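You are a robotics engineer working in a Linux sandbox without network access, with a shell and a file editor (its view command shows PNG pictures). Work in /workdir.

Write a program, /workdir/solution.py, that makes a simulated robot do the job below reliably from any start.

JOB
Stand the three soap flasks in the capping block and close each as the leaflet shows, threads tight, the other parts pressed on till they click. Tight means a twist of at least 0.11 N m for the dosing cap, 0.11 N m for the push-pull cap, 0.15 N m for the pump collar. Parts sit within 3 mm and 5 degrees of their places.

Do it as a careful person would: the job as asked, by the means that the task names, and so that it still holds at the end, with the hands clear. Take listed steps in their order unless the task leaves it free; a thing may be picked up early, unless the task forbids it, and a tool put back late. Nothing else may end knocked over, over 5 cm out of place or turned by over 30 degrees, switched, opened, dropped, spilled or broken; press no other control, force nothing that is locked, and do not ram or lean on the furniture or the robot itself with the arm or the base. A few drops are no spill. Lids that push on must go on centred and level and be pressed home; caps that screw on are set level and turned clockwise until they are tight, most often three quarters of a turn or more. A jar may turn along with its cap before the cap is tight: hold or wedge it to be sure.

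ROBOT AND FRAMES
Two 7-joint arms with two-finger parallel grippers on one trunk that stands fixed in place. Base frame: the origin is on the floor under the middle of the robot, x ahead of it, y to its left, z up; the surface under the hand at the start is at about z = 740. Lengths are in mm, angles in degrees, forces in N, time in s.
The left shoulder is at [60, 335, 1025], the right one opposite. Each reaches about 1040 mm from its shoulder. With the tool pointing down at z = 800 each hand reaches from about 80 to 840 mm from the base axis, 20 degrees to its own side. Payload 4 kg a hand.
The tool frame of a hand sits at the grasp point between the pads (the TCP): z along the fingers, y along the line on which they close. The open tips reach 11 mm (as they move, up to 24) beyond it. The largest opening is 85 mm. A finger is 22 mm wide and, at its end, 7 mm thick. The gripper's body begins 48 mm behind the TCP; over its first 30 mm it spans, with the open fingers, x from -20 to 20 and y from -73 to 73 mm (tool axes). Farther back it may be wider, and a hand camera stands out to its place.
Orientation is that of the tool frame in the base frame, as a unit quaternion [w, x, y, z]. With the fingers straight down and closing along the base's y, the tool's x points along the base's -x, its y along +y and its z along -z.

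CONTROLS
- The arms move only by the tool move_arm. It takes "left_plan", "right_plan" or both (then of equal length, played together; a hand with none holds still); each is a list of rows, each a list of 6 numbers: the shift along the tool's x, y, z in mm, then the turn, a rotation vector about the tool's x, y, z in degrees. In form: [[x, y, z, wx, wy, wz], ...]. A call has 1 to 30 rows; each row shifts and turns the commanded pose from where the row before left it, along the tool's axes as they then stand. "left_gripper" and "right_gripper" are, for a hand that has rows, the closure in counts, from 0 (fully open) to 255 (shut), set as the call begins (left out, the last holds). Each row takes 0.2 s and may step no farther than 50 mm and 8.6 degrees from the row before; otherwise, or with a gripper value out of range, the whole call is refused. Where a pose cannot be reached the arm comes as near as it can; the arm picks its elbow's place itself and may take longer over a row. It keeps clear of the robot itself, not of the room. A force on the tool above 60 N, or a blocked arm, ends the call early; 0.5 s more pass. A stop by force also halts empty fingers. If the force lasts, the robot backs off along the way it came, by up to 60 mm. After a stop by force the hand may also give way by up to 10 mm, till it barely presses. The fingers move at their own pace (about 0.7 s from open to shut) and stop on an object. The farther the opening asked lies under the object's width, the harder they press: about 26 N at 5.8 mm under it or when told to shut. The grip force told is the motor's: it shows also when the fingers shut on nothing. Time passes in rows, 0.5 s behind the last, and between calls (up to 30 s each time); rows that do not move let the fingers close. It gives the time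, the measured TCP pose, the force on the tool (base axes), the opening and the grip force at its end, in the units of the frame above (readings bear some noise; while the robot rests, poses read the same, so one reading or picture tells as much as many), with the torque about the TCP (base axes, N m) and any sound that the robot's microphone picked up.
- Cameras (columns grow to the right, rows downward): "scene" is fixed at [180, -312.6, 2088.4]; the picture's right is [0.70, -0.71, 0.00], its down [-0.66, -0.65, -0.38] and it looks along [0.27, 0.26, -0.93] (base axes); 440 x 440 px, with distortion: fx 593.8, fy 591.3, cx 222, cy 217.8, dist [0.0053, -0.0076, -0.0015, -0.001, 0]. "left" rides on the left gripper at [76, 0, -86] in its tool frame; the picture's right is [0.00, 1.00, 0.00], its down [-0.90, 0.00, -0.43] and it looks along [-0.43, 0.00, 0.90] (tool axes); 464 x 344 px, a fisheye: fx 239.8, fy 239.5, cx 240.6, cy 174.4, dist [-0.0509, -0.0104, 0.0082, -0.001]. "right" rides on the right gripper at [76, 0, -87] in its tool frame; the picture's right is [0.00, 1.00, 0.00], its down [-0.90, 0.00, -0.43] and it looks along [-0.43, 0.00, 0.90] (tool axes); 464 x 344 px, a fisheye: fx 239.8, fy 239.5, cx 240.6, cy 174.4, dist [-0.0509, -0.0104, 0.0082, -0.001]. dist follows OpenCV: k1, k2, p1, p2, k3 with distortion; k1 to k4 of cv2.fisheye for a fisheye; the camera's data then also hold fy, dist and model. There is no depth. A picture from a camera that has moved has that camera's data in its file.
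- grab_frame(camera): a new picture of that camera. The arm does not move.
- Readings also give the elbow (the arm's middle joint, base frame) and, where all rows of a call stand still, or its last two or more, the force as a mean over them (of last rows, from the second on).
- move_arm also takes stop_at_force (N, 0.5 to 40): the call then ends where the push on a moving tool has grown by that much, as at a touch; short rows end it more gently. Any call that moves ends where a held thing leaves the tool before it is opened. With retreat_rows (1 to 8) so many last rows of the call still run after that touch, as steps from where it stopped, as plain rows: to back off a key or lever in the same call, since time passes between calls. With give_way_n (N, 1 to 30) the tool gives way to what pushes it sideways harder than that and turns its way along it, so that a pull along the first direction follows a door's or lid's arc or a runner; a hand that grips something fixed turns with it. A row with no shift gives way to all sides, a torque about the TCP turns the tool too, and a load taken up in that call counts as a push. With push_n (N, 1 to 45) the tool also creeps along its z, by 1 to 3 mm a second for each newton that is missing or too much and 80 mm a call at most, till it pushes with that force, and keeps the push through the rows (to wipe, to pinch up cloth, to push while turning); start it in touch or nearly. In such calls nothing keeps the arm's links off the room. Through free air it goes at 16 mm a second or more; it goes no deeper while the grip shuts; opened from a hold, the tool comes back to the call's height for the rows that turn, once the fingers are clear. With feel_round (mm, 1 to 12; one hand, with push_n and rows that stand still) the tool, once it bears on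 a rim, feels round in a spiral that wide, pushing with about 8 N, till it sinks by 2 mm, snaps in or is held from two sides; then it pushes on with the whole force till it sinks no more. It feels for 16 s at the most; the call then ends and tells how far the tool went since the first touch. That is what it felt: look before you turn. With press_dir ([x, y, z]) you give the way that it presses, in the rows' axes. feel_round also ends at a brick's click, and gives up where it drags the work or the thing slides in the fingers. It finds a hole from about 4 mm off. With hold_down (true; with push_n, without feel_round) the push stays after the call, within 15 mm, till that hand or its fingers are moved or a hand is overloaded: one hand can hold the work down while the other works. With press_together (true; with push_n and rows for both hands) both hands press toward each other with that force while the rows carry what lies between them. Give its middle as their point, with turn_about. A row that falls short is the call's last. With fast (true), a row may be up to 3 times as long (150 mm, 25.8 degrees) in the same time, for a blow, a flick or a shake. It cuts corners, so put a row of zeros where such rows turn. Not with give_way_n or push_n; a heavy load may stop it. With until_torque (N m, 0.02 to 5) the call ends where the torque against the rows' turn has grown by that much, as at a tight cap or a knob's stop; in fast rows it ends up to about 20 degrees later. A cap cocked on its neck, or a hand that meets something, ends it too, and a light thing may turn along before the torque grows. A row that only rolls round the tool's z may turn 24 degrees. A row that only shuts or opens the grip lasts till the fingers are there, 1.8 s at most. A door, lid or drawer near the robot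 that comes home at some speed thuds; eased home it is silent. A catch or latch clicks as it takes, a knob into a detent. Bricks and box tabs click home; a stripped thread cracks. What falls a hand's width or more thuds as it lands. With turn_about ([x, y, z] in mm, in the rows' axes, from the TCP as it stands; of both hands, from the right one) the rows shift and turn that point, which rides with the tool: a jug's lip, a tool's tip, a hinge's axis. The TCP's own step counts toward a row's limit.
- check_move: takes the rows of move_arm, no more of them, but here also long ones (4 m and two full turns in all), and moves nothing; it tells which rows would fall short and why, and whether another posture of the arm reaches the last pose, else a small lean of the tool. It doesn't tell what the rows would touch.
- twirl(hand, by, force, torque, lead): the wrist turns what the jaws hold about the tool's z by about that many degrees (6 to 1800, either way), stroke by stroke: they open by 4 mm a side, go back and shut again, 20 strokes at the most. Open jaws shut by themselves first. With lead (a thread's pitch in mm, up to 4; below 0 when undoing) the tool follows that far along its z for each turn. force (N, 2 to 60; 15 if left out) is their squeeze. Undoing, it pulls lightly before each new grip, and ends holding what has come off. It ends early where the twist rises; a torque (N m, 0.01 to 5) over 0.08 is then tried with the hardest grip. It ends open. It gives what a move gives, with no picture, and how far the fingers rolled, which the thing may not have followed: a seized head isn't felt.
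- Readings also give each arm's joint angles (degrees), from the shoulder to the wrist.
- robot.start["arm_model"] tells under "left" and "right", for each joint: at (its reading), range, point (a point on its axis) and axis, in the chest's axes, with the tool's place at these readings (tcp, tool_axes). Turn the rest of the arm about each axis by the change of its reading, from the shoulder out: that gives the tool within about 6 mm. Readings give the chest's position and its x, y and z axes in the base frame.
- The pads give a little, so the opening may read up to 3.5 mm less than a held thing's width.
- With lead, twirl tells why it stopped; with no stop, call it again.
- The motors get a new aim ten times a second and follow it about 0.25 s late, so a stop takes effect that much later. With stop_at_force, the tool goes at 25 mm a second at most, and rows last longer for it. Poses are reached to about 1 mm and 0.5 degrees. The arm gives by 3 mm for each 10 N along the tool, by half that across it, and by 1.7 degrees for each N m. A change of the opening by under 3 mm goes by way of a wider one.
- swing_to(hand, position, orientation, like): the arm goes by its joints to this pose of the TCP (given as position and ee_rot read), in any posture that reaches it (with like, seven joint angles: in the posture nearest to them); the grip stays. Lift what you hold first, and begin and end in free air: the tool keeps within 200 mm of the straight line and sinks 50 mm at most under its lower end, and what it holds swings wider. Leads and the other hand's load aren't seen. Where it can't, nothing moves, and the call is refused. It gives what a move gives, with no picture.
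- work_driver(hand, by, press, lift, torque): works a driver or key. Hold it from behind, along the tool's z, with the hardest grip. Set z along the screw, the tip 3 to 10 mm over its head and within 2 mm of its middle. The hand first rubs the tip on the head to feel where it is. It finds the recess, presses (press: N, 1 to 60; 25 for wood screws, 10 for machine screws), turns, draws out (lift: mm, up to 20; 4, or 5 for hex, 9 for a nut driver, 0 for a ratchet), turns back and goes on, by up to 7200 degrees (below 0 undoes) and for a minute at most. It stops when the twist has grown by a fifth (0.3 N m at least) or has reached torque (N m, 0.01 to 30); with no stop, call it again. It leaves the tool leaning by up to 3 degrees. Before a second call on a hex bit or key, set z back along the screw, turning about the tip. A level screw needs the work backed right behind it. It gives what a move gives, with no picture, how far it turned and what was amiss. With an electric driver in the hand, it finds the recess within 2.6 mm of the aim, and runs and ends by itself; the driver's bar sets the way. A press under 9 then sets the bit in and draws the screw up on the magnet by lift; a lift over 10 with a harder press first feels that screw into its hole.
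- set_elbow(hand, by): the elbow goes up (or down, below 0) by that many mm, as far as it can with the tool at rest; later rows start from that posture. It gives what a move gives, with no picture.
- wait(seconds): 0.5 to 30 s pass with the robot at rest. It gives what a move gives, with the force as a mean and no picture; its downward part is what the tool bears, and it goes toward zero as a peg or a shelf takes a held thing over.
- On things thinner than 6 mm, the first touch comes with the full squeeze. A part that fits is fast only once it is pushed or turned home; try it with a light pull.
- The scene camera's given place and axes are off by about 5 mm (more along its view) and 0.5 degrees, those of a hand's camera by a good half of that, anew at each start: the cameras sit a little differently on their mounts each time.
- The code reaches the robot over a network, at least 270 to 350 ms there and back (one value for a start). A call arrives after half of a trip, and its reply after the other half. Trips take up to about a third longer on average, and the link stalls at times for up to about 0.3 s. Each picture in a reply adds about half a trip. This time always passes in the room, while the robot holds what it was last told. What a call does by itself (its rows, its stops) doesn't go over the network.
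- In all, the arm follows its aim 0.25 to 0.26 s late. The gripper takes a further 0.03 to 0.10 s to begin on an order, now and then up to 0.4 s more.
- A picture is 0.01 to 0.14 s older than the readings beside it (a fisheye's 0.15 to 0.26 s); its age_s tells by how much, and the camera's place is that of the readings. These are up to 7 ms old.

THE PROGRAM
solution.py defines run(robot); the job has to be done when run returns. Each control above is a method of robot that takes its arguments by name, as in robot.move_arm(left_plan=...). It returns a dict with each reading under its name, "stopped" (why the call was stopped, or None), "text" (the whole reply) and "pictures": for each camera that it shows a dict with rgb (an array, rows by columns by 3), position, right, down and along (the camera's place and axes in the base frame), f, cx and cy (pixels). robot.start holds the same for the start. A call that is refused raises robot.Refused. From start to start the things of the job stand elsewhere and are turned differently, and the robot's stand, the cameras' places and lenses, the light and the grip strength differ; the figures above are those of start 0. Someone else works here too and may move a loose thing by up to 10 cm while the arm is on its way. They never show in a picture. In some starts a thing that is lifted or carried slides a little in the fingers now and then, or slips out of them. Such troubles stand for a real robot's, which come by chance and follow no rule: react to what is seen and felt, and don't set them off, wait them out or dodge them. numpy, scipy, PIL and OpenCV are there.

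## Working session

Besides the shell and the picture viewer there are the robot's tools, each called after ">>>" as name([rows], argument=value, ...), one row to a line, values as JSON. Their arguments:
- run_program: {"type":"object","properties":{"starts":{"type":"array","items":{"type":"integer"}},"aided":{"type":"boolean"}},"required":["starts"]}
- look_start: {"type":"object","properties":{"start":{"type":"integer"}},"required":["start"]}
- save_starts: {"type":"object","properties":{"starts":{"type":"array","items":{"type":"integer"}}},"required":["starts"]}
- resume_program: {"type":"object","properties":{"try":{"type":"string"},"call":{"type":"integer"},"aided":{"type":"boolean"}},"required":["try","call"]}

Start 0 reads:
t: 0.0
left_position: [493.5, 227.8, 1065.1]
left_ee_rot: [0.0, 0.0, 1.0, 0.0]
left_contact_force: [0.0, -0.1, 0.2]
left_wrist_torque: [0.02, 0.02, 0.01]
left_gripper_width: 85.3
left_gripper_force: 0.1
left_joint angles: [-1.4, 20.2, -21.3, 79.7, 7.3, 81.5, 160.2]
left_elbow: [201.2, 339.4, 1420.5]
right_position: [509.8, -188.4, 1037.4]
right_ee_rot: [0.0, 0.0, 1.0, 0.0]
right_contact_force: [0.0, 0.0, 0.5]
right_wrist_torque: [-0.01, 0.01, 0.01]
right_gripper_width: 85.1
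right_gripper_force: 0.0
right_joint angles: [-11.9, 30.7, -49.7, 77.8, 23.2, 81.8, 143.0]
right_elbow: [264.8, -378.8, 1388.5]
chest position: [-0.0, -0.0, 1024.9]
chest axes: [[1.0, 0.0, 0.0], [0.0, 1.0, 0.0], [0.0, 0.0, 1.0]]
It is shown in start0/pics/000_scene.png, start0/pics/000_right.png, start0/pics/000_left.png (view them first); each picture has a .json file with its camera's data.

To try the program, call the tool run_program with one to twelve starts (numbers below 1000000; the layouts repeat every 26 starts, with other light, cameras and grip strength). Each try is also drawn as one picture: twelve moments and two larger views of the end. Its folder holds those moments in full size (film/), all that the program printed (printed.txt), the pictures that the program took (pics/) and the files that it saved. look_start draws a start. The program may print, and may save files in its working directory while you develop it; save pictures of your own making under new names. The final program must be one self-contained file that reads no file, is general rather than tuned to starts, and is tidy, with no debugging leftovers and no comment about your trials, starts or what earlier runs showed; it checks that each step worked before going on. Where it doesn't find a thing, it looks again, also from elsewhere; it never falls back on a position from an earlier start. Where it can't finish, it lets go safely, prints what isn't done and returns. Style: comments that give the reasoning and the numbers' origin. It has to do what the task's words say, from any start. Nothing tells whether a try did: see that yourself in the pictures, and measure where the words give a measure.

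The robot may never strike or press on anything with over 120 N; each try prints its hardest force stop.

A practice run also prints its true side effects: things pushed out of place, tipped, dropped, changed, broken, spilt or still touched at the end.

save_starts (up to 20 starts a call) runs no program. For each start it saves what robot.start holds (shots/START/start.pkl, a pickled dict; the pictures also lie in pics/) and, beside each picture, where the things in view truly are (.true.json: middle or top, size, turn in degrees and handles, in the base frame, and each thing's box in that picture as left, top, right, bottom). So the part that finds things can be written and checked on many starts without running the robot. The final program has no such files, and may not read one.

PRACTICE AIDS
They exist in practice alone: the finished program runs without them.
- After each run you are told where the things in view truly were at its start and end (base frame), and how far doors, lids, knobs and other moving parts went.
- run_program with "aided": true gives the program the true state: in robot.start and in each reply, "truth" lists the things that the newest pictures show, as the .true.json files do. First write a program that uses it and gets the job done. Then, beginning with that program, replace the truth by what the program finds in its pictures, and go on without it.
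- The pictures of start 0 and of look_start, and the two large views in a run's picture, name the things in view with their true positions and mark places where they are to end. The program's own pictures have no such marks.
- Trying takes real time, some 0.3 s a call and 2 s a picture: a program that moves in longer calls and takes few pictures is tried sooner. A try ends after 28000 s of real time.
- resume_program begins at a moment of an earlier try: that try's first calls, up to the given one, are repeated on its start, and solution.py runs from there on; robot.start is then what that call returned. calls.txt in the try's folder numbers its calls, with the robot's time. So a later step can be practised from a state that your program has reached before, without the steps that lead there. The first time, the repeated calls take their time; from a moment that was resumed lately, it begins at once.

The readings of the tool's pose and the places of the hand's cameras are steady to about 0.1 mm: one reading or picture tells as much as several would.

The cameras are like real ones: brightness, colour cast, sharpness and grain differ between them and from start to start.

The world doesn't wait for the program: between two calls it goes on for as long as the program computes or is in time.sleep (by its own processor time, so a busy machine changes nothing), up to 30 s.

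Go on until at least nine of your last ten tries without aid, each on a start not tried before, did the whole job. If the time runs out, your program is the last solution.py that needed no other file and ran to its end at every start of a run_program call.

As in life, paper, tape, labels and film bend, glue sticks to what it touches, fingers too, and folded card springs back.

```bash
cd /workdir; ls -laR . | head -50; cat start0/pics/*.json; nproc; free -g; python3 -c "import cv2, scipy, numpy; print(cv2.__version__, scipy.__version__, numpy.__version__)"; python3 --version
```

```text
.:
total 16
drwxr-xr-x  4 agent agent 4096 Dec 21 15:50 .
drwxr-xr-x 22 root  root  4096 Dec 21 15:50 ..
drwxr-xr-x  2 agent agent 4096 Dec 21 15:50 pics
drwxr-xr-x  3 agent agent 4096 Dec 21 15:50 start0

./pics:
total 8
drwxr-xr-x 2 agent agent 4096 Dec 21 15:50 .
drwxr-xr-x 4 agent agent 4096 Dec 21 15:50 ..

./start0:
total 12
drwxr-xr-x 3 agent agent 4096 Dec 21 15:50 .
drwxr-xr-x 4 agent agent 4096 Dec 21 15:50 ..
drwxr-xr-x 2 agent agent 4096 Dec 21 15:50 pics

./start0/pics:
total 688
drwxr-xr-x 2 agent agent   4096 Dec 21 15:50 .
drwxr-xr-x 3 agent agent   4096 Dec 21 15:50 ..
-rw-r--r-- 1 agent agent    266 Jan  1  1970 000_left.json
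-rw-r--r-- 1 agent agent 207861 Jan  1  1970 000_left.png
-rw-r--r-- 1 agent agent    272 Jan  1  1970 000_right.json
-rw-r--r-- 1 agent agent 208106 Jan  1  1970 000_right.png
-rw-r--r-- 1 agent agent    274 Jan  1  1970 000_scene.json
-rw-r--r-- 1 agent agent 262714 Jan  1  1970 000_scene.png
{"position": [417.7, 227.9, 1151.4], "right": [0.0006, 1.0, -0.0004], "down": [0.9028, -0.0004, 0.43], "along": [0.43, -0.0006, -0.9028], "f": 239.8, "cx": 240.6, "cy": 174.4, "fy": 239.5, "dist": [-0.0509, -0.0104, 0.0082, -0.001], "model": "fisheye", "age_s": 0.2}{"position": [433.9, -188.0, 1125.8], "right": [0.0006, 1.0, -0.0002], "down": [0.9027, -0.0005, 0.4302], "along": [0.4302, -0.0004, -0.9027], "f": 239.8, "cx": 240.6, "cy": 174.4, "fy": 239.5, "dist": [-0.0509, -0.0104, 0.0082, -0.001], "model": "fisheye", "age_s": 0.24}{"position": [180.0, -312.6, 2088.4], "right": [0.7015, -0.7127, 0.0], "down": [-0.66, -0.6496, -0.3773], "along": [0.2689, 0.2647, -0.9261], "f": 593.8, "cx": 222.0, "cy": 217.8, "fy": 591.3, "dist": [0.0053, -0.0076, -0.0015, -0.001, 0], "model": "radial", "age_s": 0.098}2
               total        used        free      shared  buff/cache   available
Mem:               3           0           3           0           0           3
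Swap:              0           0           0
4.12.0 1.16.1 2.3.5
Python 3.13.15
```

View /workdir/start0/pics/000_scene.png

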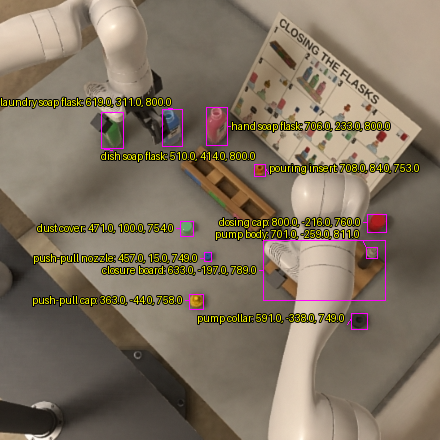

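View /workdir/start0/pics/000_right.png

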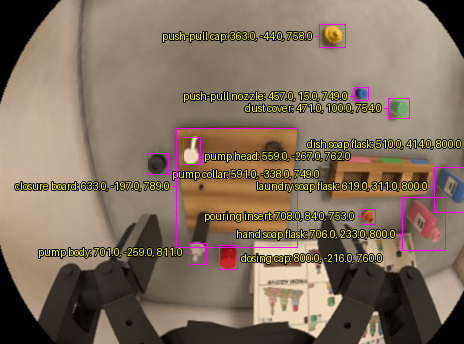

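View /workdir/start0/pics/000_left.png

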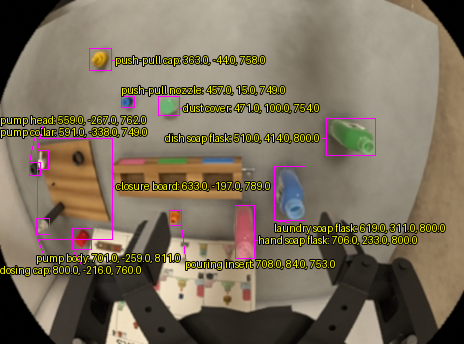

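>>> save_starts(starts=[0,1,2,3,4,5,6,7,8,9,10,11,12,13,14,15,16,17,18,19])

```text
shots/0: start.pkl, pics/000_scene.true.json, pics/000_right.true.json, pics/000_left.true.json
shots/1: start.pkl, pics/000_scene.true.json, pics/000_right.true.json, pics/000_left.true.json
shots/2: start.pkl, pics/000_scene.true.json, pics/000_right.true.json, pics/000_left.true.json
shots/3: start.pkl, pics/000_scene.true.json, pics/000_right.true.json, pics/000_left.true.json
shots/4: start.pkl, pics/000_scene.true.json, pics/000_right.true.json, pics/000_left.true.json
shots/5: start.pkl, pics/000_scene.true.json, pics/000_right.true.json, pics/000_left.true.json
shots/6: start.pkl, pics/000_scene.true.json, pics/000_right.true.json, pics/000_left.true.json
shots/7: start.pkl, pics/000_scene.true.json, pics/000_right.true.json, pics/000_left.true.json
shots/8: start.pkl, pics/000_scene.true.json, pics/000_right.true.json, pics/000_left.true.json
shots/9: start.pkl, pics/000_scene.true.json, pics/000_right.true.json, pics/000_left.true.json
shots/10: start.pkl, pics/000_scene.true.json, pics/000_right.true.json, pics/000_left.true.json
shots/11: start.pkl, pics/000_scene.true.json, pics/000_right.true.json, pics/000_left.true.json
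shots/12: start.pkl, pics/000_scene.true.json, pics/000_right.true.json, pics/000_left.true.json
shots/13: start.pkl, pics/000_scene.true.json, pics/000_right.true.json, pics/000_left.true.json
shots/14: start.pkl, pics/000_scene.true.json, pics/000_right.true.json, pics/000_left.true.json
shots/15: start.pkl, pics/000_scene.true.json, pics/000_right.true.json, pics/000_left.true.json
shots/16: start.pkl, pics/000_scene.true.json, pics/000_right.true.json, pics/000_left.true.json
shots/17: start.pkl, pics/000_scene.true.json, pics/000_right.true.json, pics/000_left.true.json
shots/18: start.pkl, pics/000_scene.true.json, pics/000_right.true.json, pics/000_left.true.json
shots/19: start.pkl, pics/000_scene.true.json, pics/000_right.true.json, pics/000_left.true.json
```

>>> save_starts(starts=[20,21,22,23,24,25])

```text
shots/20: start.pkl, pics/000_scene.true.json, pics/000_right.true.json, pics/000_left.true.json
shots/21: start.pkl, pics/000_scene.true.json, pics/000_right.true.json, pics/000_left.true.json
shots/22: start.pkl, pics/000_scene.true.json, pics/000_right.true.json, pics/000_left.true.json
shots/23: start.pkl, pics/000_scene.true.json, pics/000_right.true.json, pics/000_left.true.json
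shots/24: start.pkl, pics/000_scene.true.json, pics/000_right.true.json, pics/000_left.true.json
shots/25: start.pkl, pics/000_scene.true.json, pics/000_right.true.json, pics/000_left.true.json
```

>>> look_start(start=1)

```text
t: 0.0
left_position: [425.5, 174.3, 1093.6]
left_ee_rot: [0.0, 0.0, 1.0, 0.0]
left_contact_force: [0.3, -0.3, 0.2]
left_wrist_torque: [0.02, 0.03, -0.01]
left_gripper_width: 85.2
left_gripper_force: 0.1
left_joint angles: [-2.2, 14.3, -33.1, 83.7, 7.8, 84.3, 149.2]
left_elbow: [159.7, 342.0, 1434.0]
right_position: [436.9, -143.3, 1081.0]
right_ee_rot: [0.0, 0.0, 1.0, 0.0]
right_contact_force: [-0.3, -0.5, -0.1]
right_wrist_torque: [0.0, 0.03, 0.0]
right_gripper_width: 85.2
right_gripper_force: 0.0
right_joint angles: [-1.9, 19.3, -40.2, 81.4, 12.4, 83.7, 141.9]
right_elbow: [196.9, -341.2, 1424.2]
chest position: [-0.1, -0.2, 1024.6]
chest axes: [[1.0, 0.0, 0.0], [0.0, 1.0, 0.0], [0.0, 0.0, 1.0]]
pictures: runs/003_start1/pics/000_scene.png, runs/003_start1/pics/000_right.png, runs/003_start1/pics/000_left.png
```

```bash
cd /workdir; ls shots/0 shots/0/pics; for c in scene right left; do cat shots/0/pics/000_$c.true.json; echo; done; python3 -c "
import pickle
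s=pickle.load(open('shots/0/start.pkl','rb'))
for k,v in s.items():
    if k=='pictures':
        for c,p in v.items(): print(c,{a:(b if a!='rgb' else b.shape) for a,b in p.items()})
    else: print(k,repr(v))
"
```

```text
shots/0:
pics
start.pkl

shots/0/pics:
000_left.json
000_left.png
000_left.true.json
000_right.json
000_right.png
000_right.true.json
000_scene.json
000_scene.png
000_scene.true.json
{"time_s": 0.0, "things": [{"name": "laundry soap flask", "centre": [619.0, 311.0, 800.0], "size": [52.0, 34.0, 120.0], "yaw": -8.0, "tilt": 0, "foot_top_z": [740.0, 860.0], "box": [162, 109, 182, 146]}, {"name": "dish soap flask", "centre": [510.0, 414.0, 800.0], "size": [52.0, 34.0, 120.0], "yaw": -93.0, "tilt": 0, "foot_top_z": [740.0, 860.0], "box": [101, 112, 123, 148]}, {"name": "hand soap flask", "centre": [706.0, 233.0, 800.0], "size": [52.0, 34.0, 120.0], "yaw": -177.0, "tilt": 0, "foot_top_z": [740.0, 860.0], "box": [206, 107, 227, 145]}, {"name": "pump body", "centre": [701.0, -259.0, 811.0], "size": [25.0, 25.0, 116.0], "yaw": -90.0, "tilt": 0, "foot_top_z": [753.0, 869.0], "box": [366, 247, 377, 258]}, {"name": "pouring insert", "centre": [708.0, 84.0, 753.0], "size": [27.0, 26.0, 27.0], "yaw": -89.0, "tilt": 0, "foot_top_z": [740.0, 767.0], "box": [254, 164, 265, 176]}, {"name": "dosing cap", "centre": [800.0, -216.0, 760.0], "size": [36.0, 36.0, 40.0], "yaw": 60.0, "tilt": 0, "foot_top_z": [740.0, 780.0], "box": [367, 214, 386, 232]}, {"name": "push-pull cap", "centre": [363.0, -44.0, 758.0], "size": [31.0, 31.0, 36.0], "yaw": -80.0, "tilt": 0, "foot_top_z": [740.0, 776.0], "box": [189, 294, 203, 309]}, {"name": "push-pull nozzle", "centre": [457.0, 15.0, 749.0], "size": [18.0, 18.0, 18.0], "yaw": -148.0, "tilt": 0, "foot_top_z": [740.0, 758.0], "box": [204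, 252, 211, 261]}, {"name": "dust cover", "centre": [471.0, 100.0, 754.0], "size": [28.0, 28.0, 29.0], "yaw": -159.0, "tilt": 0, "foot_top_z": [740.0, 769.0], "box": [180, 221, 193, 236]}, {"name": "pump collar", "centre": [591.0, -338.0, 749.0], "size": [33.0, 32.0, 18.0], "yaw": 144.0, "tilt": 0, "foot_top_z": [740.0, 758.0], "box": [351, 313, 367, 329]}, {"name": "pump head", "centre": [559.0, -267.0, 762.0], "size": [26.0, 45.0, 24.0], "yaw": -105.0, "tilt": 0, "foot_top_z": [750.0, 774.0]}, {"name": "closure board", "centre": [633.0, -197.0, 789.0], "size": [200.0, 210.0, 98.0], "yaw": -90.0, "tilt": 0, "foot_top_z": [740.0, 838.0], "box": [263, 240, 385, 300]}]}
{"time_s": 0.0, "things": [{"name": "laundry soap flask", "centre": [619.0, 311.0, 800.0], "size": [52.0, 34.0, 120.0], "yaw": -8.0, "tilt": 0, "foot_top_z": [740.0, 860.0], "box": [434, 167, 473, 212]}, {"name": "dish soap flask", "centre": [510.0, 414.0, 800.0], "size": [52.0, 34.0, 120.0], "yaw": -93.0, "tilt": 0, "foot_top_z": [740.0, 860.0], "box": [464, 132, 494, 160]}, {"name": "hand soap flask", "centre": [706.0, 233.0, 800.0], "size": [52.0, 34.0, 120.0], "yaw": -177.0, "tilt": 0, "foot_top_z": [740.0, 860.0], "box": [402, 197, 445, 250]}, {"name": "pump body", "centre": [701.0, -259.0, 811.0], "size": [25.0, 25.0, 116.0], "yaw": -90.0, "tilt": 0, "foot_top_z": [753.0, 869.0], "box": [189, 243, 206, 264]}, {"name": "pouring insert", "centre": [708.0, 84.0, 753.0], "size": [27.0, 26.0, 27.0], "yaw": -89.0, "tilt": 0, "foot_top_z": [740.0, 767.0], "box": [361, 209, 375, 224]}, {"name": "dosing cap", "centre": [800.0, -216.0, 760.0], "size": [36.0, 36.0, 40.0], "yaw": 60.0, "tilt": 0, "foot_top_z": [740.0, 780.0], "box": [219, 245, 237, 269]}, {"name": "push-pull cap", "centre": [363.0, -44.0, 758.0],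 "size": [31.0, 31.0, 36.0], "yaw": -80.0, "tilt": 0, "foot_top_z": [740.0, 776.0], "box": [319, 24, 345, 47]}, {"name": "push-pull nozzle", "centre": [457.0, 15.0, 749.0], "size": [18.0, 18.0, 18.0], "yaw": -148.0, "tilt": 0, "foot_top_z": [740.0, 758.0], "box": [354, 87, 368, 100]}, {"name": "dust cover", "centre": [471.0, 100.0, 754.0], "size": [28.0, 28.0, 29.0], "yaw": -159.0, "tilt": 0, "foot_top_z": [740.0, 769.0], "box": [388, 98, 409, 118]}, {"name": "pump collar", "centre": [591.0, -338.0, 749.0], "size": [33.0, 32.0, 18.0], "yaw": 144.0, "tilt": 0, "foot_top_z": [740.0, 758.0], "box": [147, 153, 168, 174]}, {"name": "pump head", "centre": [559.0, -267.0, 762.0], "size": [26.0, 45.0, 24.0], "yaw": -105.0, "tilt": 0, "foot_top_z": [750.0, 774.0], "box": [183, 137, 200, 164]}, {"name": "closure board", "centre": [633.0, -197.0, 789.0], "size": [200.0, 210.0, 98.0], "yaw": -90.0, "tilt": 0, "foot_top_z": [740.0, 838.0], "box": [176, 128, 297, 247]}]}
{"time_s": 0.0, "things": [{"name": "laundry soap flask", "centre": [619.0, 311.0, 800.0], "size": [52.0, 34.0, 120.0], "yaw": -8.0, "tilt": 0, "foot_top_z": [740.0, 860.0], "box": [274, 166, 305, 220]}, {"name": "dish soap flask", "centre": [510.0, 414.0, 800.0], "size": [52.0, 34.0, 120.0], "yaw": -93.0, "tilt": 0, "foot_top_z": [740.0, 860.0], "box": [326, 118, 375, 155]}, {"name": "hand soap flask", "centre": [706.0, 233.0, 800.0], "size": [52.0, 34.0, 120.0], "yaw": -177.0, "tilt": 0, "foot_top_z": [740.0, 860.0], "box": [235, 205, 254, 258]}, {"name": "pump body", "centre": [701.0, -259.0, 811.0], "size": [25.0, 25.0, 116.0], "yaw": -90.0, "tilt": 0, "foot_top_z": [753.0, 869.0], "box": [36, 218, 49, 234]}, {"name": "pouring insert", "centre": [708.0, 84.0, 753.0], "size": [27.0, 26.0, 27.0], "yaw": -89.0, "tilt":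 0, "foot_top_z": [740.0, 767.0], "box": [169, 210, 181, 225]}, {"name": "dosing cap", "centre": [800.0, -216.0, 760.0], "size": [36.0, 36.0, 40.0], "yaw": 60.0, "tilt": 0, "foot_top_z": [740.0, 780.0], "box": [72, 228, 91, 249]}, {"name": "push-pull cap", "centre": [363.0, -44.0, 758.0], "size": [31.0, 31.0, 36.0], "yaw": -80.0, "tilt": 0, "foot_top_z": [740.0, 776.0], "box": [89, 48, 111, 70]}, {"name": "push-pull nozzle", "centre": [457.0, 15.0, 749.0], "size": [18.0, 18.0, 18.0], "yaw": -148.0, "tilt": 0, "foot_top_z": [740.0, 758.0], "box": [121, 96, 134, 107]}, {"name": "dust cover", "centre": [471.0, 100.0, 754.0], "size": [28.0, 28.0, 29.0], "yaw": -159.0, "tilt": 0, "foot_top_z": [740.0, 769.0], "box": [158, 96, 179, 115]}, {"name": "pump collar", "centre": [591.0, -338.0, 749.0], "size": [33.0, 32.0, 18.0], "yaw": 144.0, "tilt": 0, "foot_top_z": [740.0, 758.0], "box": [29, 162, 40, 175]}, {"name": "pump head", "centre": [559.0, -267.0, 762.0], "size": [26.0, 45.0, 24.0], "yaw": -105.0, "tilt": 0, "foot_top_z": [750.0, 774.0], "box": [37, 150, 48, 169]}, {"name": "closure board", "centre": [633.0, -197.0, 789.0], "size": [200.0, 210.0, 98.0], "yaw": -90.0, "tilt": 0, "foot_top_z": [740.0, 838.0], "box": [37, 138, 112, 239]}]}
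stopped None
text 't: 0.0\nleft_position: [493.5, 227.8, 1065.1]\nleft_ee_rot: [0.0, 0.0, 1.0, 0.0]\nleft_contact_force: [0.0, -0.1, 0.2]\nleft_wrist_torque: [0.02, 0.02, 0.01]\nleft_gripper_width: 85.3\nleft_gripper_force: 0.1\nleft_joint angles: [-1.4, 20.2, -21.3, 79.7, 7.3, 81.5, 160.2]\nleft_elbow: [201.2, 339.4, 1420.5]\nright_position: [509.8, -188.4, 1037.4]\nright_ee_rot: [0.0, 0.0, 1.0, 0.0]\nright_contact_force: [0.0, 0.0, 0.5]\nright_wrist_torque: [-0.01, 0.01, 0.01]\nright_gripper_width: 85.1\nright_gripper_force: 0.0\nright_joint angles: [-11.9, 30.7, -49.7, 77.8, 23.2, 81.8, 143.0]\nright_elbow: [264.8, -378.8, 1388.5]\nchest position: [-0.0, -0.0, 1024.9]\nchest axes: [[1.0, 0.0, 0.0], [0.0, 1.0, 0.0], [0.0, 0.0, 1.0]]'
t 0.0
left_position [493.5, 227.8, 1065.1]
left_ee_rot [0.0, 0.0, 1.0, 0.0]
left_contact_force [0.0, -0.1, 0.2]
left_wrist_torque [0.02, 0.02, 0.01]
left_gripper_width 85.3
left_gripper_force 0.1
left_joint angles [-1.4, 20.2, -21.3, 79.7, 7.3, 81.5, 160.2]
left_elbow [201.2, 339.4, 1420.5]
right_position [509.8, -188.4, 1037.4]
right_ee_rot [0.0, 0.0, 1.0, 0.0]
right_contact_force [0.0, 0.0, 0.5]
right_wrist_torque [-0.01, 0.01, 0.01]
right_gripper_width 85.1
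right_gripper_force 0.0
right_joint angles [-11.9, 30.7, -49.7, 77.8, 23.2, 81.8, 143.0]
right_elbow [264.8, -378.8, 1388.5]
chest position [-0.0, -0.0, 1024.9]
chest axes [[1.0, 0.0, 0.0], [0.0, 1.0, 0.0], [0.0, 0.0, 1.0]]
scene {'position': array([ 180. , -312.6, 2088.4]), 'right': array([ 0.7015, -0.7127,  0.    ]), 'down': array([-0.66  , -0.6496, -0.3773]), 'along': array([ 0.2689,  0.2647, -0.9261]), 'f': 593.8, 'cx': 222.0, 'cy': 217.8, 'fy': 591.3, 'dist': array([ 0.0053, -0.0076, -0.0015, -0.001 ,  0.    ]), 'model': 'radial', 'age_s': 0.098, 'rgb': (440, 440, 3)}
right {'position': array([ 433.9, -188. , 1125.8]), 'right': array([ 6.e-04,  1.e+00, -2.e-04]), 'down': array([ 9.027e-01, -5.000e-04,  4.302e-01]), 'along': array([ 4.302e-01, -4.000e-04, -9.027e-01]), 'f': 239.8, 'cx': 240.6, 'cy': 174.4, 'fy': 239.5, 'dist': array([-0.0509, -0.0104,  0.0082, -0.001 ]), 'model': 'fisheye', 'age_s': 0.24, 'rgb': (344, 464, 3)}
left {'position': array([ 417.7,  227.9, 1151.4]), 'right': array([ 6.e-04,  1.e+00, -4.e-04]), 'down': array([ 9.028e-01, -4.000e-04,  4.300e-01]), 'along': array([ 4.300e-01, -6.000e-04, -9.028e-01]), 'f': 239.8, 'cx': 240.6, 'cy': 174.4, 'fy': 239.5, 'dist': array([-0.0509, -0.0104,  0.0082, -0.001 ]), 'model': 'fisheye', 'age_s': 0.2, 'rgb': (344, 464, 3)}
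arm_model {'left': {'at': [-1.4, 20.22, -21.31, 79.66, 7.29, 81.47, 160.2], 'range': [[-175.0, 175.0], [-126.0, 126.0], [-175.0, 175.0], [2.0, 145.0], [-175.0, 175.0], [-117.0, 117.0], [-175.0, 175.0]], 'point': [[60.0, 330.0, -128.4], [59.9, 335.4, 0.0], [132.4, 343.5, 197.4], [203.0, 339.3, 395.6], [395.0, 263.5, 365.5], [493.5, 227.9, 349.8], [493.4, 227.7, 182.4]], 'axis': [[0.0, 0.0, -1.0], [-0.0244, 0.9997, 0.0], [0.3455, 0.0084, 0.9384], [0.3182, 0.9397, -0.1256], [0.9305, -0.3349, -0.1483], [0.3386, 0.9409, -0.0001], [-0.0001, 0.0, -1.0]], 'slides': [False, False, False, False, False, False, False], 'tcp': [493.4, 227.7, 40.3], 'tool_axes': [[-1.0, 0.0, 0.0001], [0.0, 1.0, 0.0], [-0.0001, 0.0, -1.0]]}, 'right': {'at': [-11.86, 30.71, -49.7, 77.84, 23.17, 81.85, 143.0], 'range': [[-175.0, 175.0], [-126.0, 126.0], [-175.0, 175.0], [2.0, 145.0], [-175.0, 175.0], [-117.0, 117.0], [-175.0, 175.0]], 'point': [[60.0, -330.0, -128.4], [58.9, -335.3, 0.0], [162.7, -363.6, 180.9], [264.7, -380.8, 364.2], [426.2, -251.7, 337.1], [509.8, -188.5, 322.1], [509.7, -188.3, 154.6]], 'axis': [[0.0, 0.0, 1.0], [0.2055, 0.9787, 0.0], [-0.4999, 0.105, -0.8597], [-0.5087, 0.7678, 0.3895], [-0.7905, -0.5958, 0.1419], [-0.6018, 0.7986, 0.0001], [0.0001, 0.0, 1.0]], 'slides': [False, False, False, False, False, False, False], 'tcp': [509.7, -188.3, 12.6], 'tool_axes': [[-1.0, 0.0, 0.0001], [0.0, 1.0, 0.0], [-0.0001, 0.0, -1.0]]}}
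```

View /workdir/runs/003_start1/pics/000_scene.png

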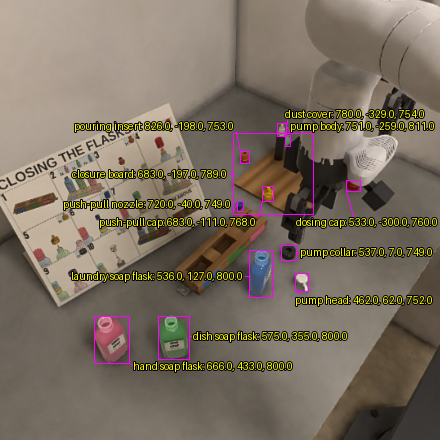

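```bash
cd /workdir; mkdir -p dev; cat > dev/mont.py <<'E'
import pickle,numpy as np,cv2,json
S=[pickle.load(open(f'shots/{i}/start.pkl','rb')) for i in range(26)]
for k in range(3):
    ims=[S[i]['pictures']['scene']['rgb'] for i in range(k*9,min(26,k*9+9))]
    print([im.shape for im in ims])
    ims=[cv2.resize(im,(440,440)) if im.shape[:2]!=(440,440) else im for im in ims]
    while len(ims)<9: ims.append(np.zeros_like(ims[0]))
    m=np.vstack([np.hstack(ims[r*3:r*3+3]) for r in range(3)])
    cv2.imwrite(f'dev/scene{k}.png',m[...,::-1])
for i in range(26):
    T={}
    for c in ('scene','left','right'):
        for t in json.load(open(f'shots/{i}/pics/000_{c}.true.json'))['things']: T[t['name']]=t
    p=S[i]['pictures']
    print(i,p['scene']['position'],p['scene']['f'],p['left']['f'],p['left']['rgb'].shape,S[i]['left_position'],S[i]['right_position'],S[i]['chest position'])
    print('   ',' | '.join(f"{n.replace(' soap flask','').replace('push-pull','pp').replace('pump','p')} {t['centre'][0]:.0f},{t['centre'][1]:.0f},{t['foot_top_z'][0]:.0f} y{t['yaw']:.0f}"+(f" T{t['tilt']}" if t['tilt'] else '') for n,t in T.items()))
E
python3 dev/mont.py
```

```text
[(440, 440, 3), (440, 440, 3), (440, 440, 3), (440, 440, 3), (440, 440, 3), (440, 440, 3), (440, 440, 3), (440, 440, 3), (440, 440, 3)]
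[(440, 440, 3), (440, 440, 3), (440, 440, 3), (440, 440, 3), (440, 440, 3), (440, 440, 3), (440, 440, 3), (440, 440, 3), (440, 440, 3)]
[(440, 440, 3), (440, 440, 3), (440, 440, 3), (440, 440, 3), (440, 440, 3), (440, 440, 3), (440, 440, 3), (440, 440, 3)]
0 [ 180.  -312.6 2088.4] 593.8 239.8 (344, 464, 3) [493.5, 227.8, 1065.1] [509.8, -188.4, 1037.4] [-0.0, -0.0, 1024.9]
    laundry 619,311,740 y-8 | dish 510,414,740 y-93 | hand 706,233,740 y-177 | p body 701,-259,753 y-90 | pouring insert 708,84,740 y-89 | dosing cap 800,-216,740 y60 | pp cap 363,-44,740 y-80 | pp nozzle 457,15,740 y-148 | dust cover 471,100,740 y-159 | p collar 591,-338,740 y144 | p head 559,-267,750 y-105 | closure board 633,-197,740 y-90
1 [ 238.5  619.5 1601.8] 458.7 239.8 (344, 464, 3) [425.5, 174.3, 1093.6] [436.9, -143.3, 1081.0] [-0.1, -0.2, 1024.6]
    laundry 536,127,740 y-78 | dish 575,355,740 y50 | hand 666,433,740 y-94 | p body 751,-259,753 y-90 | pouring insert 826,-198,740 y120 | dosing cap 533,-300,740 y-23 | pp cap 683,-111,750 y-151 | pp nozzle 720,-40,740 y-130 | dust cover 780,-329,737 y174 T90 | p collar 537,7,740 y-115 | p head 462,62,740 y-125 | closure board 683,-197,740 y-90
2 [ 311.5  229.2 1814.3] 345.1 239.8 (344, 464, 3) [438.5, 138.4, 1055.6] [415.4, -197.5, 1086.9] [-0.1, 0.3, 1024.7]
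    laundry 758,361,740 y-147 | dish 698,189,740 y116 | hand 621,321,740 y-78 | p body 701,-359,753 y-90 | pouring insert 491,-368,740 y-46 | dosing cap 699,-121,740 y37 | pp cap 653,-484,740 y162 | pp nozzle 486,-297,740 y99 | dust cover 466,-60,740 y-56 | p collar 856,-193,740 y6 | p head 606,-351,750 y104 | closure board 633,-297,740 y-90
3 [ 172.5  240.7 2077.3] 593.8 239.8 (344, 464, 3) [525.5, 138.6, 1024.1] [545.6, -309.3, 998.8] [0.1, -0.0, 1024.8]
    laundry 598,317,740 y62 | dish 606,217,740 y-32 | hand 550,-37,740 y-91 | p body 751,-359,753 y-90 | pouring insert 545,-354,740 y-146 | dosing cap 836,-314,737 y83 T90 | pp cap 649,-293,750 y-105 | pp nozzle 601,-79,740 y-126 | dust cover 502,-177,740 y75 | p collar 593,-475,740 y-101 | p head 445,-90,740 y110 | closure board 683,-297,740 y-90 | closure leaflet 816,69,740 y-88
4 [ 296.   133.1 2145.1] 505.2 239.8 (344, 464, 3) [508.7, 191.1, 988.2] [461.4, -287.8, 1044.2] [0.1, 0.0, 1024.8]
    laundry 691,201,740 y-111 | dish 629,404,740 y-145 | hand 587,129,740 y122 | p body 794,-385,753 y-94 | pouring insert 616,33,740 y45 | dosing cap 796,-113,740 y96 | pp cap 531,-295,740 y177 | pp nozzle 524,-23,740 y117 | dust cover 753,-257,750 y179 | p collar 888,-263,740 y-76 | p head 682,-284,750 y-89 | closure board 731,-318,740 y-94
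5 [  84.9  212.9 2192.7] 581.8 239.8 (344, 464, 3) [538.5, 321.2, 1003.2] [443.9, -119.6, 1049.5] [0.0, 0.1, 1024.8]
    laundry 672,270,740 y-123 | dish 714,442,740 y-149 | hand 421,321,740 y-145 | p body 746,-318,753 y-93 | pouring insert 579,114,740 y-112 | dosing cap 587,-334,750 y110 | pp cap 895,-388,740 y-26 | pp nozzle 928,-202,740 y176 | dust cover 583,18,740 y-16 | p collar 485,-289,740 y-147 | p head 638,-112,740 y-123 | closure board 681,-253,740 y-93
6 [  25.8   11.4 1504.3] 195.1 239.8 (344, 464, 3) [507.0, 195.8, 1028.9] [508.5, -191.7, 1014.3] [-0.1, 0.0, 1024.8]
    laundry 648,391,740 y21 | dish 494,226,740 y-126 | hand 565,169,740 y95 | p body 737,-248,753 y-94 | pouring insert 523,-231,740 y113 | dosing cap 750,28,740 y-128 | pp cap 943,-220,740 y-157 | dust cover 542,-21,740 y-54 | p collar 536,73,740 y60 | p head 614,-253,750 y118 | closure board 673,-181,740 y-94
7 [ 373.6   81.7 1832.3] 397.5 239.8 (344, 464, 3) [431.5, 158.6, 1052.8] [471.5, -269.8, 1001.7] [0.1, 0.1, 1024.6]
    laundry 670,291,740 y-74 | dish 518,162,740 y177 | hand 674,401,740 y179 | p body 751,-359,753 y-90 | pouring insert 702,-286,750 y34 | dosing cap 837,-266,740 y93 | pp cap 529,47,740 y-120 | pp nozzle 481,-322,740 y-137 | dust cover 849,-332,740 y27 | p collar 769,-103,740 y-167 | p head 513,-251,740 y27 | closure board 683,-297,740 y-90
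8 [ 335.3 -330.6 2090.4] 530.6 239.8 (344, 464, 3) [469.8, 273.5, 1051.8] [433.1, -153.9, 1097.8] [0.1, 0.1, 1024.7]
    laundry 550,255,740 y-136 | dish 516,489,740 y129 | hand 719,423,740 y44 | p body 751,-259,753 y-90 | pouring insert 634,-70,740 y-35 | dosing cap 572,154,740 y-61 | pp cap 447,126,740 y-118 | pp nozzle 742,104,740 y-49 | dust cover 662,-188,750 y-71 | p collar 846,-138,740 y98 | p head 520,-307,740 y3 | closure board 683,-197,740 y-90
9 [ 168.2 -293.3 2172.6] 484.4 239.8 (344, 464, 3) [430.3, 161.5, 1079.6] [496.5, -221.5, 1011.2] [-0.1, -0.0, 1024.6]
    laundry 420,357,740 y-125 | dish 760,431,740 y-143 | hand 597,453,740 y-94 | p body 701,-309,753 y-90 | pouring insert 696,27,740 y49 | dosing cap 435,-168,740 y16 | pp cap 535,-388,740 y151 | pp nozzle 615,40,748 y-147 | dust cover 857,-158,740 y52 | p collar 461,88,740 y-27 | p head 693,-446,740 y-65 | closure board 633,-247,740 y-90
10 [ 348.2  123.6 1897.1] 399.0 239.8 (344, 464, 3) [440.0, 133.4, 1041.7] [498.4, -216.8, 1034.1] [-0.1, -0.0, 1024.7]
    laundry 673,282,740 y150 | dish 714,545,740 y98 | hand 552,65,740 y-40 | p body 715,-304,753 y-89 | pouring insert 507,-175,731 y143 T108 | dosing cap 531,-1,740 y-177 | pp cap 633,-190,750 y-105 | pp nozzle 733,61,740 y-60 | dust cover 752,-98,740 y144 | p collar 642,-426,740 y88 | p head 628,-333,750 y97 | closure board 646,-243,740 y-89
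11 [  15.9 -128.2 2170.5] 513.0 239.8 (344, 464, 3) [432.4, 156.2, 1085.1] [463.4, -284.2, 1012.9] [-0.0, -0.1, 1024.7]
    laundry 675,203,740 y-51 | dish 522,204,740 y-152 | hand 556,378,740 y-71 | p body 691,-347,753 y-86 | pouring insert 466,-356,740 y-165 | dosing cap 832,-463,740 y-137 | pp cap 444,-49,740 y91 | pp nozzle 424,-413,740 y154 | dust cover 827,-330,740 y98 | p collar 489,9,740 y-64 | p head 612,-193,750 y-122 | closure board 619,-289,740 y-86
12 [ 409.3  445.7 1638.6] 593.1 239.8 (344, 464, 3) [415.9, 195.8, 1094.1] [500.2, -212.9, 1046.8] [0.1, -0.1, 1024.7]
    laundry 742,204,740 y14 | dish 539,174,740 y157 | hand 561,60,740 y-44 | p body 751,-309,753 y-90 | pouring insert 707,-94,740 y124 | dosing cap 928,-297,740 y31 | pp cap 631,-276,750 y-108 | pp nozzle 557,-74,740 y94 | dust cover 485,-6,740 y-99 | p collar 538,-320,740 y45 | p head 771,-26,740 y-62 | closure board 683,-247,740 y-90
13 [ 243.4  128.6 1852.6] 487.0 239.8 (344, 464, 3) [543.9, 440.5, 989.3] [451.0, -89.5, 1048.3] [-0.1, 0.0, 1024.8]
    laundry 704,407,740 y-171 | dish 648,519,740 y-113 | hand 516,289,740 y82 | p body 768,-291,753 y-87 | pouring insert 554,-19,740 y-97 | dosing cap 682,-216,750 y-179 | pp cap 768,93,740 y-170 | pp nozzle 790,-326,750 y-128 | dust cover 500,71,740 y-98 | p collar 583,50,740 y-63 | p head 501,-156,740 y-137 | closure board 697,-232,740 y-87
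14 [ -17.3  219.2 2138.9] 593.8 239.8 (344, 464, 3) [462.0, 286.0, 1096.4] [452.8, -79.6, 1041.2] [0.0, -0.0, 1024.7]
    laundry 664,362,740 y1 | dish 571,335,740 y30 | hand 420,517,740 y54 | p body 701,-259,753 y-90 | pouring insert 504,-139,740 y-42 | dosing cap 480,158,740 y130 | pp cap 622,-45,739 y142 T14 | pp nozzle 529,-192,750 y-26 | dust cover 716,22,740 y-126 | p collar 801,-172,740 y-113 | p head 671,-126,750 y32 | closure board 633,-197,740 y-90
15 [ 266.2 -336.  2072.6] 515.7 239.8 (344, 464, 3) [508.3, 192.5, 1040.5] [429.9, -162.9, 1096.7] [-0.1, -0.0, 1024.9]
    laundry 582,410,740 y-25 | dish 543,281,740 y114 | hand 691,379,740 y4 | p body 701,-259,753 y-90 | pouring insert 513,-308,740 y29 | dosing cap 851,-96,740 y97 | pp cap 726,-341,740 y118 | pp nozzle 522,82,740 y-162 | dust cover 681,-8,740 y-157 | p collar 471,-232,740 y-119 | p head 626,-359,740 y-31 | closure board 633,-197,740 y-90 | closure leaflet 867,180,740 y-82
16 [ 113.7  150.9 2116.9] 591.6 239.8 (344, 464, 3) [499.3, 298.9, 1022.6] [524.4, -141.8, 1022.0] [0.1, 0.1, 1024.8]
    laundry 577,447,740 y-153 | dish 485,349,740 y5 | hand 435,127,740 y-14 | p body 623,-277,753 y-95 | pouring insert 538,-11,740 y166 | dosing cap 666,99,740 y171 | pp cap 522,-63,740 y-80 | pp nozzle 401,44,740 y-25 | dust cover 885,-178,740 y-17 | p collar 770,-179,740 y-7 | p head 556,-138,750 y-131 | closure board 561,-209,740 y-95 | closure leaflet 845,202,740 y-99
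17 [  17.4   -6.6 1492. ] 235.1 239.8 (344, 464, 3) [497.9, 218.0, 1027.6] [484.8, -246.1, 1013.7] [-0.0, 0.0, 1024.8]
    laundry 571,321,740 y-86 | dish 739,331,740 y-47 | hand 704,148,740 y-36 | p body 698,-368,753 y-65 | pouring insert 523,88,740 y-38 | dosing cap 497,-130,740 y-24 | pp cap 829,-257,740 y-157 | pp nozzle 529,-475,736 y-66 T89 | dust cover 564,-254,750 y126 | p collar 748,-356,740 y-69 T22 | p head 743,-29,740 y-166 | closure board 610,-341,740 y-65
18 [ 340.   540.4 1626.9] 438.5 239.8 (344, 464, 3) [447.3, 106.2, 1083.9] [410.6, -207.0, 1096.4] [0.1, 0.0, 1024.9]
    laundry 560,263,740 y-35 | dish 691,344,740 y-132 | hand 508,70,740 y-121 | p body 751,-309,753 y-90 | pouring insert 728,-13,740 y162 | dosing cap 688,-391,737 y13 T90 | pp cap 617,-344,750 y60 | pp nozzle 735,-63,740 y179 | dust cover 505,6,740 y-158 | p collar 400,-58,740 y-60 | p head 919,-333,740 y176 | closure board 683,-247,740 y-90
19 [ 332.5  -44.5 1805.6] 450.9 239.8 (344, 464, 3) [517.3, 166.4, 1009.8] [459.1, -291.3, 1092.6] [0.1, -0.0, 1024.9]
    laundry 546,183,740 y104 | dish 730,175,740 y48 | hand 827,295,740 y91 | p body 751,-309,753 y-90 | pouring insert 524,-207,740 y4 | dosing cap 496,-282,740 y14 | pp cap 509,-146,740 y93 | pp nozzle 739,108,740 y56 | dust cover 864,-247,740 y-48 | p collar 552,-396,740 y7 | p head 648,-385,740 y-64 | closure board 683,-247,740 y-90
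20 [  19.4   -6.2 1494.4] 194.2 239.8 (344, 464, 3) [433.1, 154.2, 1062.6] [447.0, -309.0, 1081.1] [0.2, -0.1, 1024.9]
    laundry 472,56,740 y-101 | dish 699,246,740 y-124 | hand 614,201,740 y-145 | p body 701,-359,753 y-90 | pouring insert 514,-200,740 y-137 | dosing cap 388,-278,740 y-135 | pp cap 612,-339,750 y123 | dust cover 695,-254,750 y123 | p collar 762,-462,740 y-89 | p head 700,-45,740 y32 | closure board 633,-297,740 y-90
21 [ 190.7 -296.1 2076.9] 497.7 239.8 (344, 464, 3) [510.2, 187.4, 1032.7] [474.4, -265.1, 1061.7] [0.0, -0.3, 1024.8]
    laundry 553,269,740 y-27 | dish 679,290,740 y-129 | hand 575,140,740 y-13 | p body 814,-402,753 y-106 | pouring insert 575,52,740 y158 | dosing cap 440,-238,740 y161 | pp cap 779,-245,750 y-154 | pp nozzle 534,-287,740 y75 | dust cover 697,-364,750 y-40 | p collar 543,-180,740 y137 | p head 750,-128,740 y-149 | closure board 766,-324,740 y-106
22 [ 325.   195.5 1750.7] 456.3 239.8 (344, 464, 3) [468.8, 274.6, 1069.1] [497.7, -218.9, 1019.3] [0.1, -0.1, 1024.7]
    laundry 492,119,740 y29 | dish 658,401,740 y176 | hand 533,367,740 y127 | p body 589,-229,753 y-99 | pouring insert 616,-323,740 y79 | dosing cap 526,-224,750 y63 | pp cap 693,-46,740 y-142 | pp nozzle 823,-171,740 y85 | dust cover 507,38,740 y-154 | p collar 474,-51,750 y-100 | p head 456,-112,750 y122 | closure board 532,-156,740 y-99
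23 [ 363.1  -63.3 1811.4] 389.3 239.8 (344, 464, 3) [448.4, 101.3, 1067.2] [458.1, -292.4, 1055.8] [-0.1, 0.2, 1024.4]
    laundry 751,296,740 y-18 | dish 494,260,740 y-104 | hand 734,216,740 y121 | p body 782,-407,753 y-109 | pouring insert 541,-316,740 y1 | dosing cap 744,-175,737 y158 T90 | pp cap 526,-58,740 y-130 | pp nozzle 759,-127,740 y-79 | dust cover 481,-332,740 y25 | p collar 552,-217,740 y-40 | p head 656,-288,750 y-113 | closure board 738,-326,740 y-109
24 [ 216.4  553.6 1399.8] 415.5 239.8 (344, 464, 3) [445.2, 114.2, 1053.4] [493.4, -322.3, 1061.4] [-0.0, 0.2, 1024.8]
    laundry 630,270,740 y-51 | dish 550,288,740 y68 | hand 755,83,740 y16 | p body 751,-319,753 y-90 | pouring insert 545,-346,740 y110 | dosing cap 677,-159,750 y58 | pp cap 953,-258,740 y-79 | pp nozzle 733,-70,740 y-29 | dust cover 687,-428,740 y113 | p collar 490,-106,740 y-138 | p head 755,-168,750 y-25 | closure board 682,-257,740 y-90
25 [ 359.3   80.8 1824.8] 400.2 239.8 (344, 464, 3) [456.1, 295.5, 1090.9] [445.5, -113.2, 1070.1] [0.2, 0.0, 1024.8]
    laundry 701,448,740 y-102 | dish 550,280,740 y-102 | hand 504,359,740 y-152 | p body 793,-287,753 y-89 | pouring insert 717,-8,740 y-40 | dosing cap 719,-226,750 y128 | pp cap 555,-40,740 y-50 | pp nozzle 652,-90,740 y-55 | dust cover 563,115,740 y-136 | p collar 585,-95,740 y-1 | p head 505,-250,740 y-52 | closure board 724,-226,740 y-89
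```

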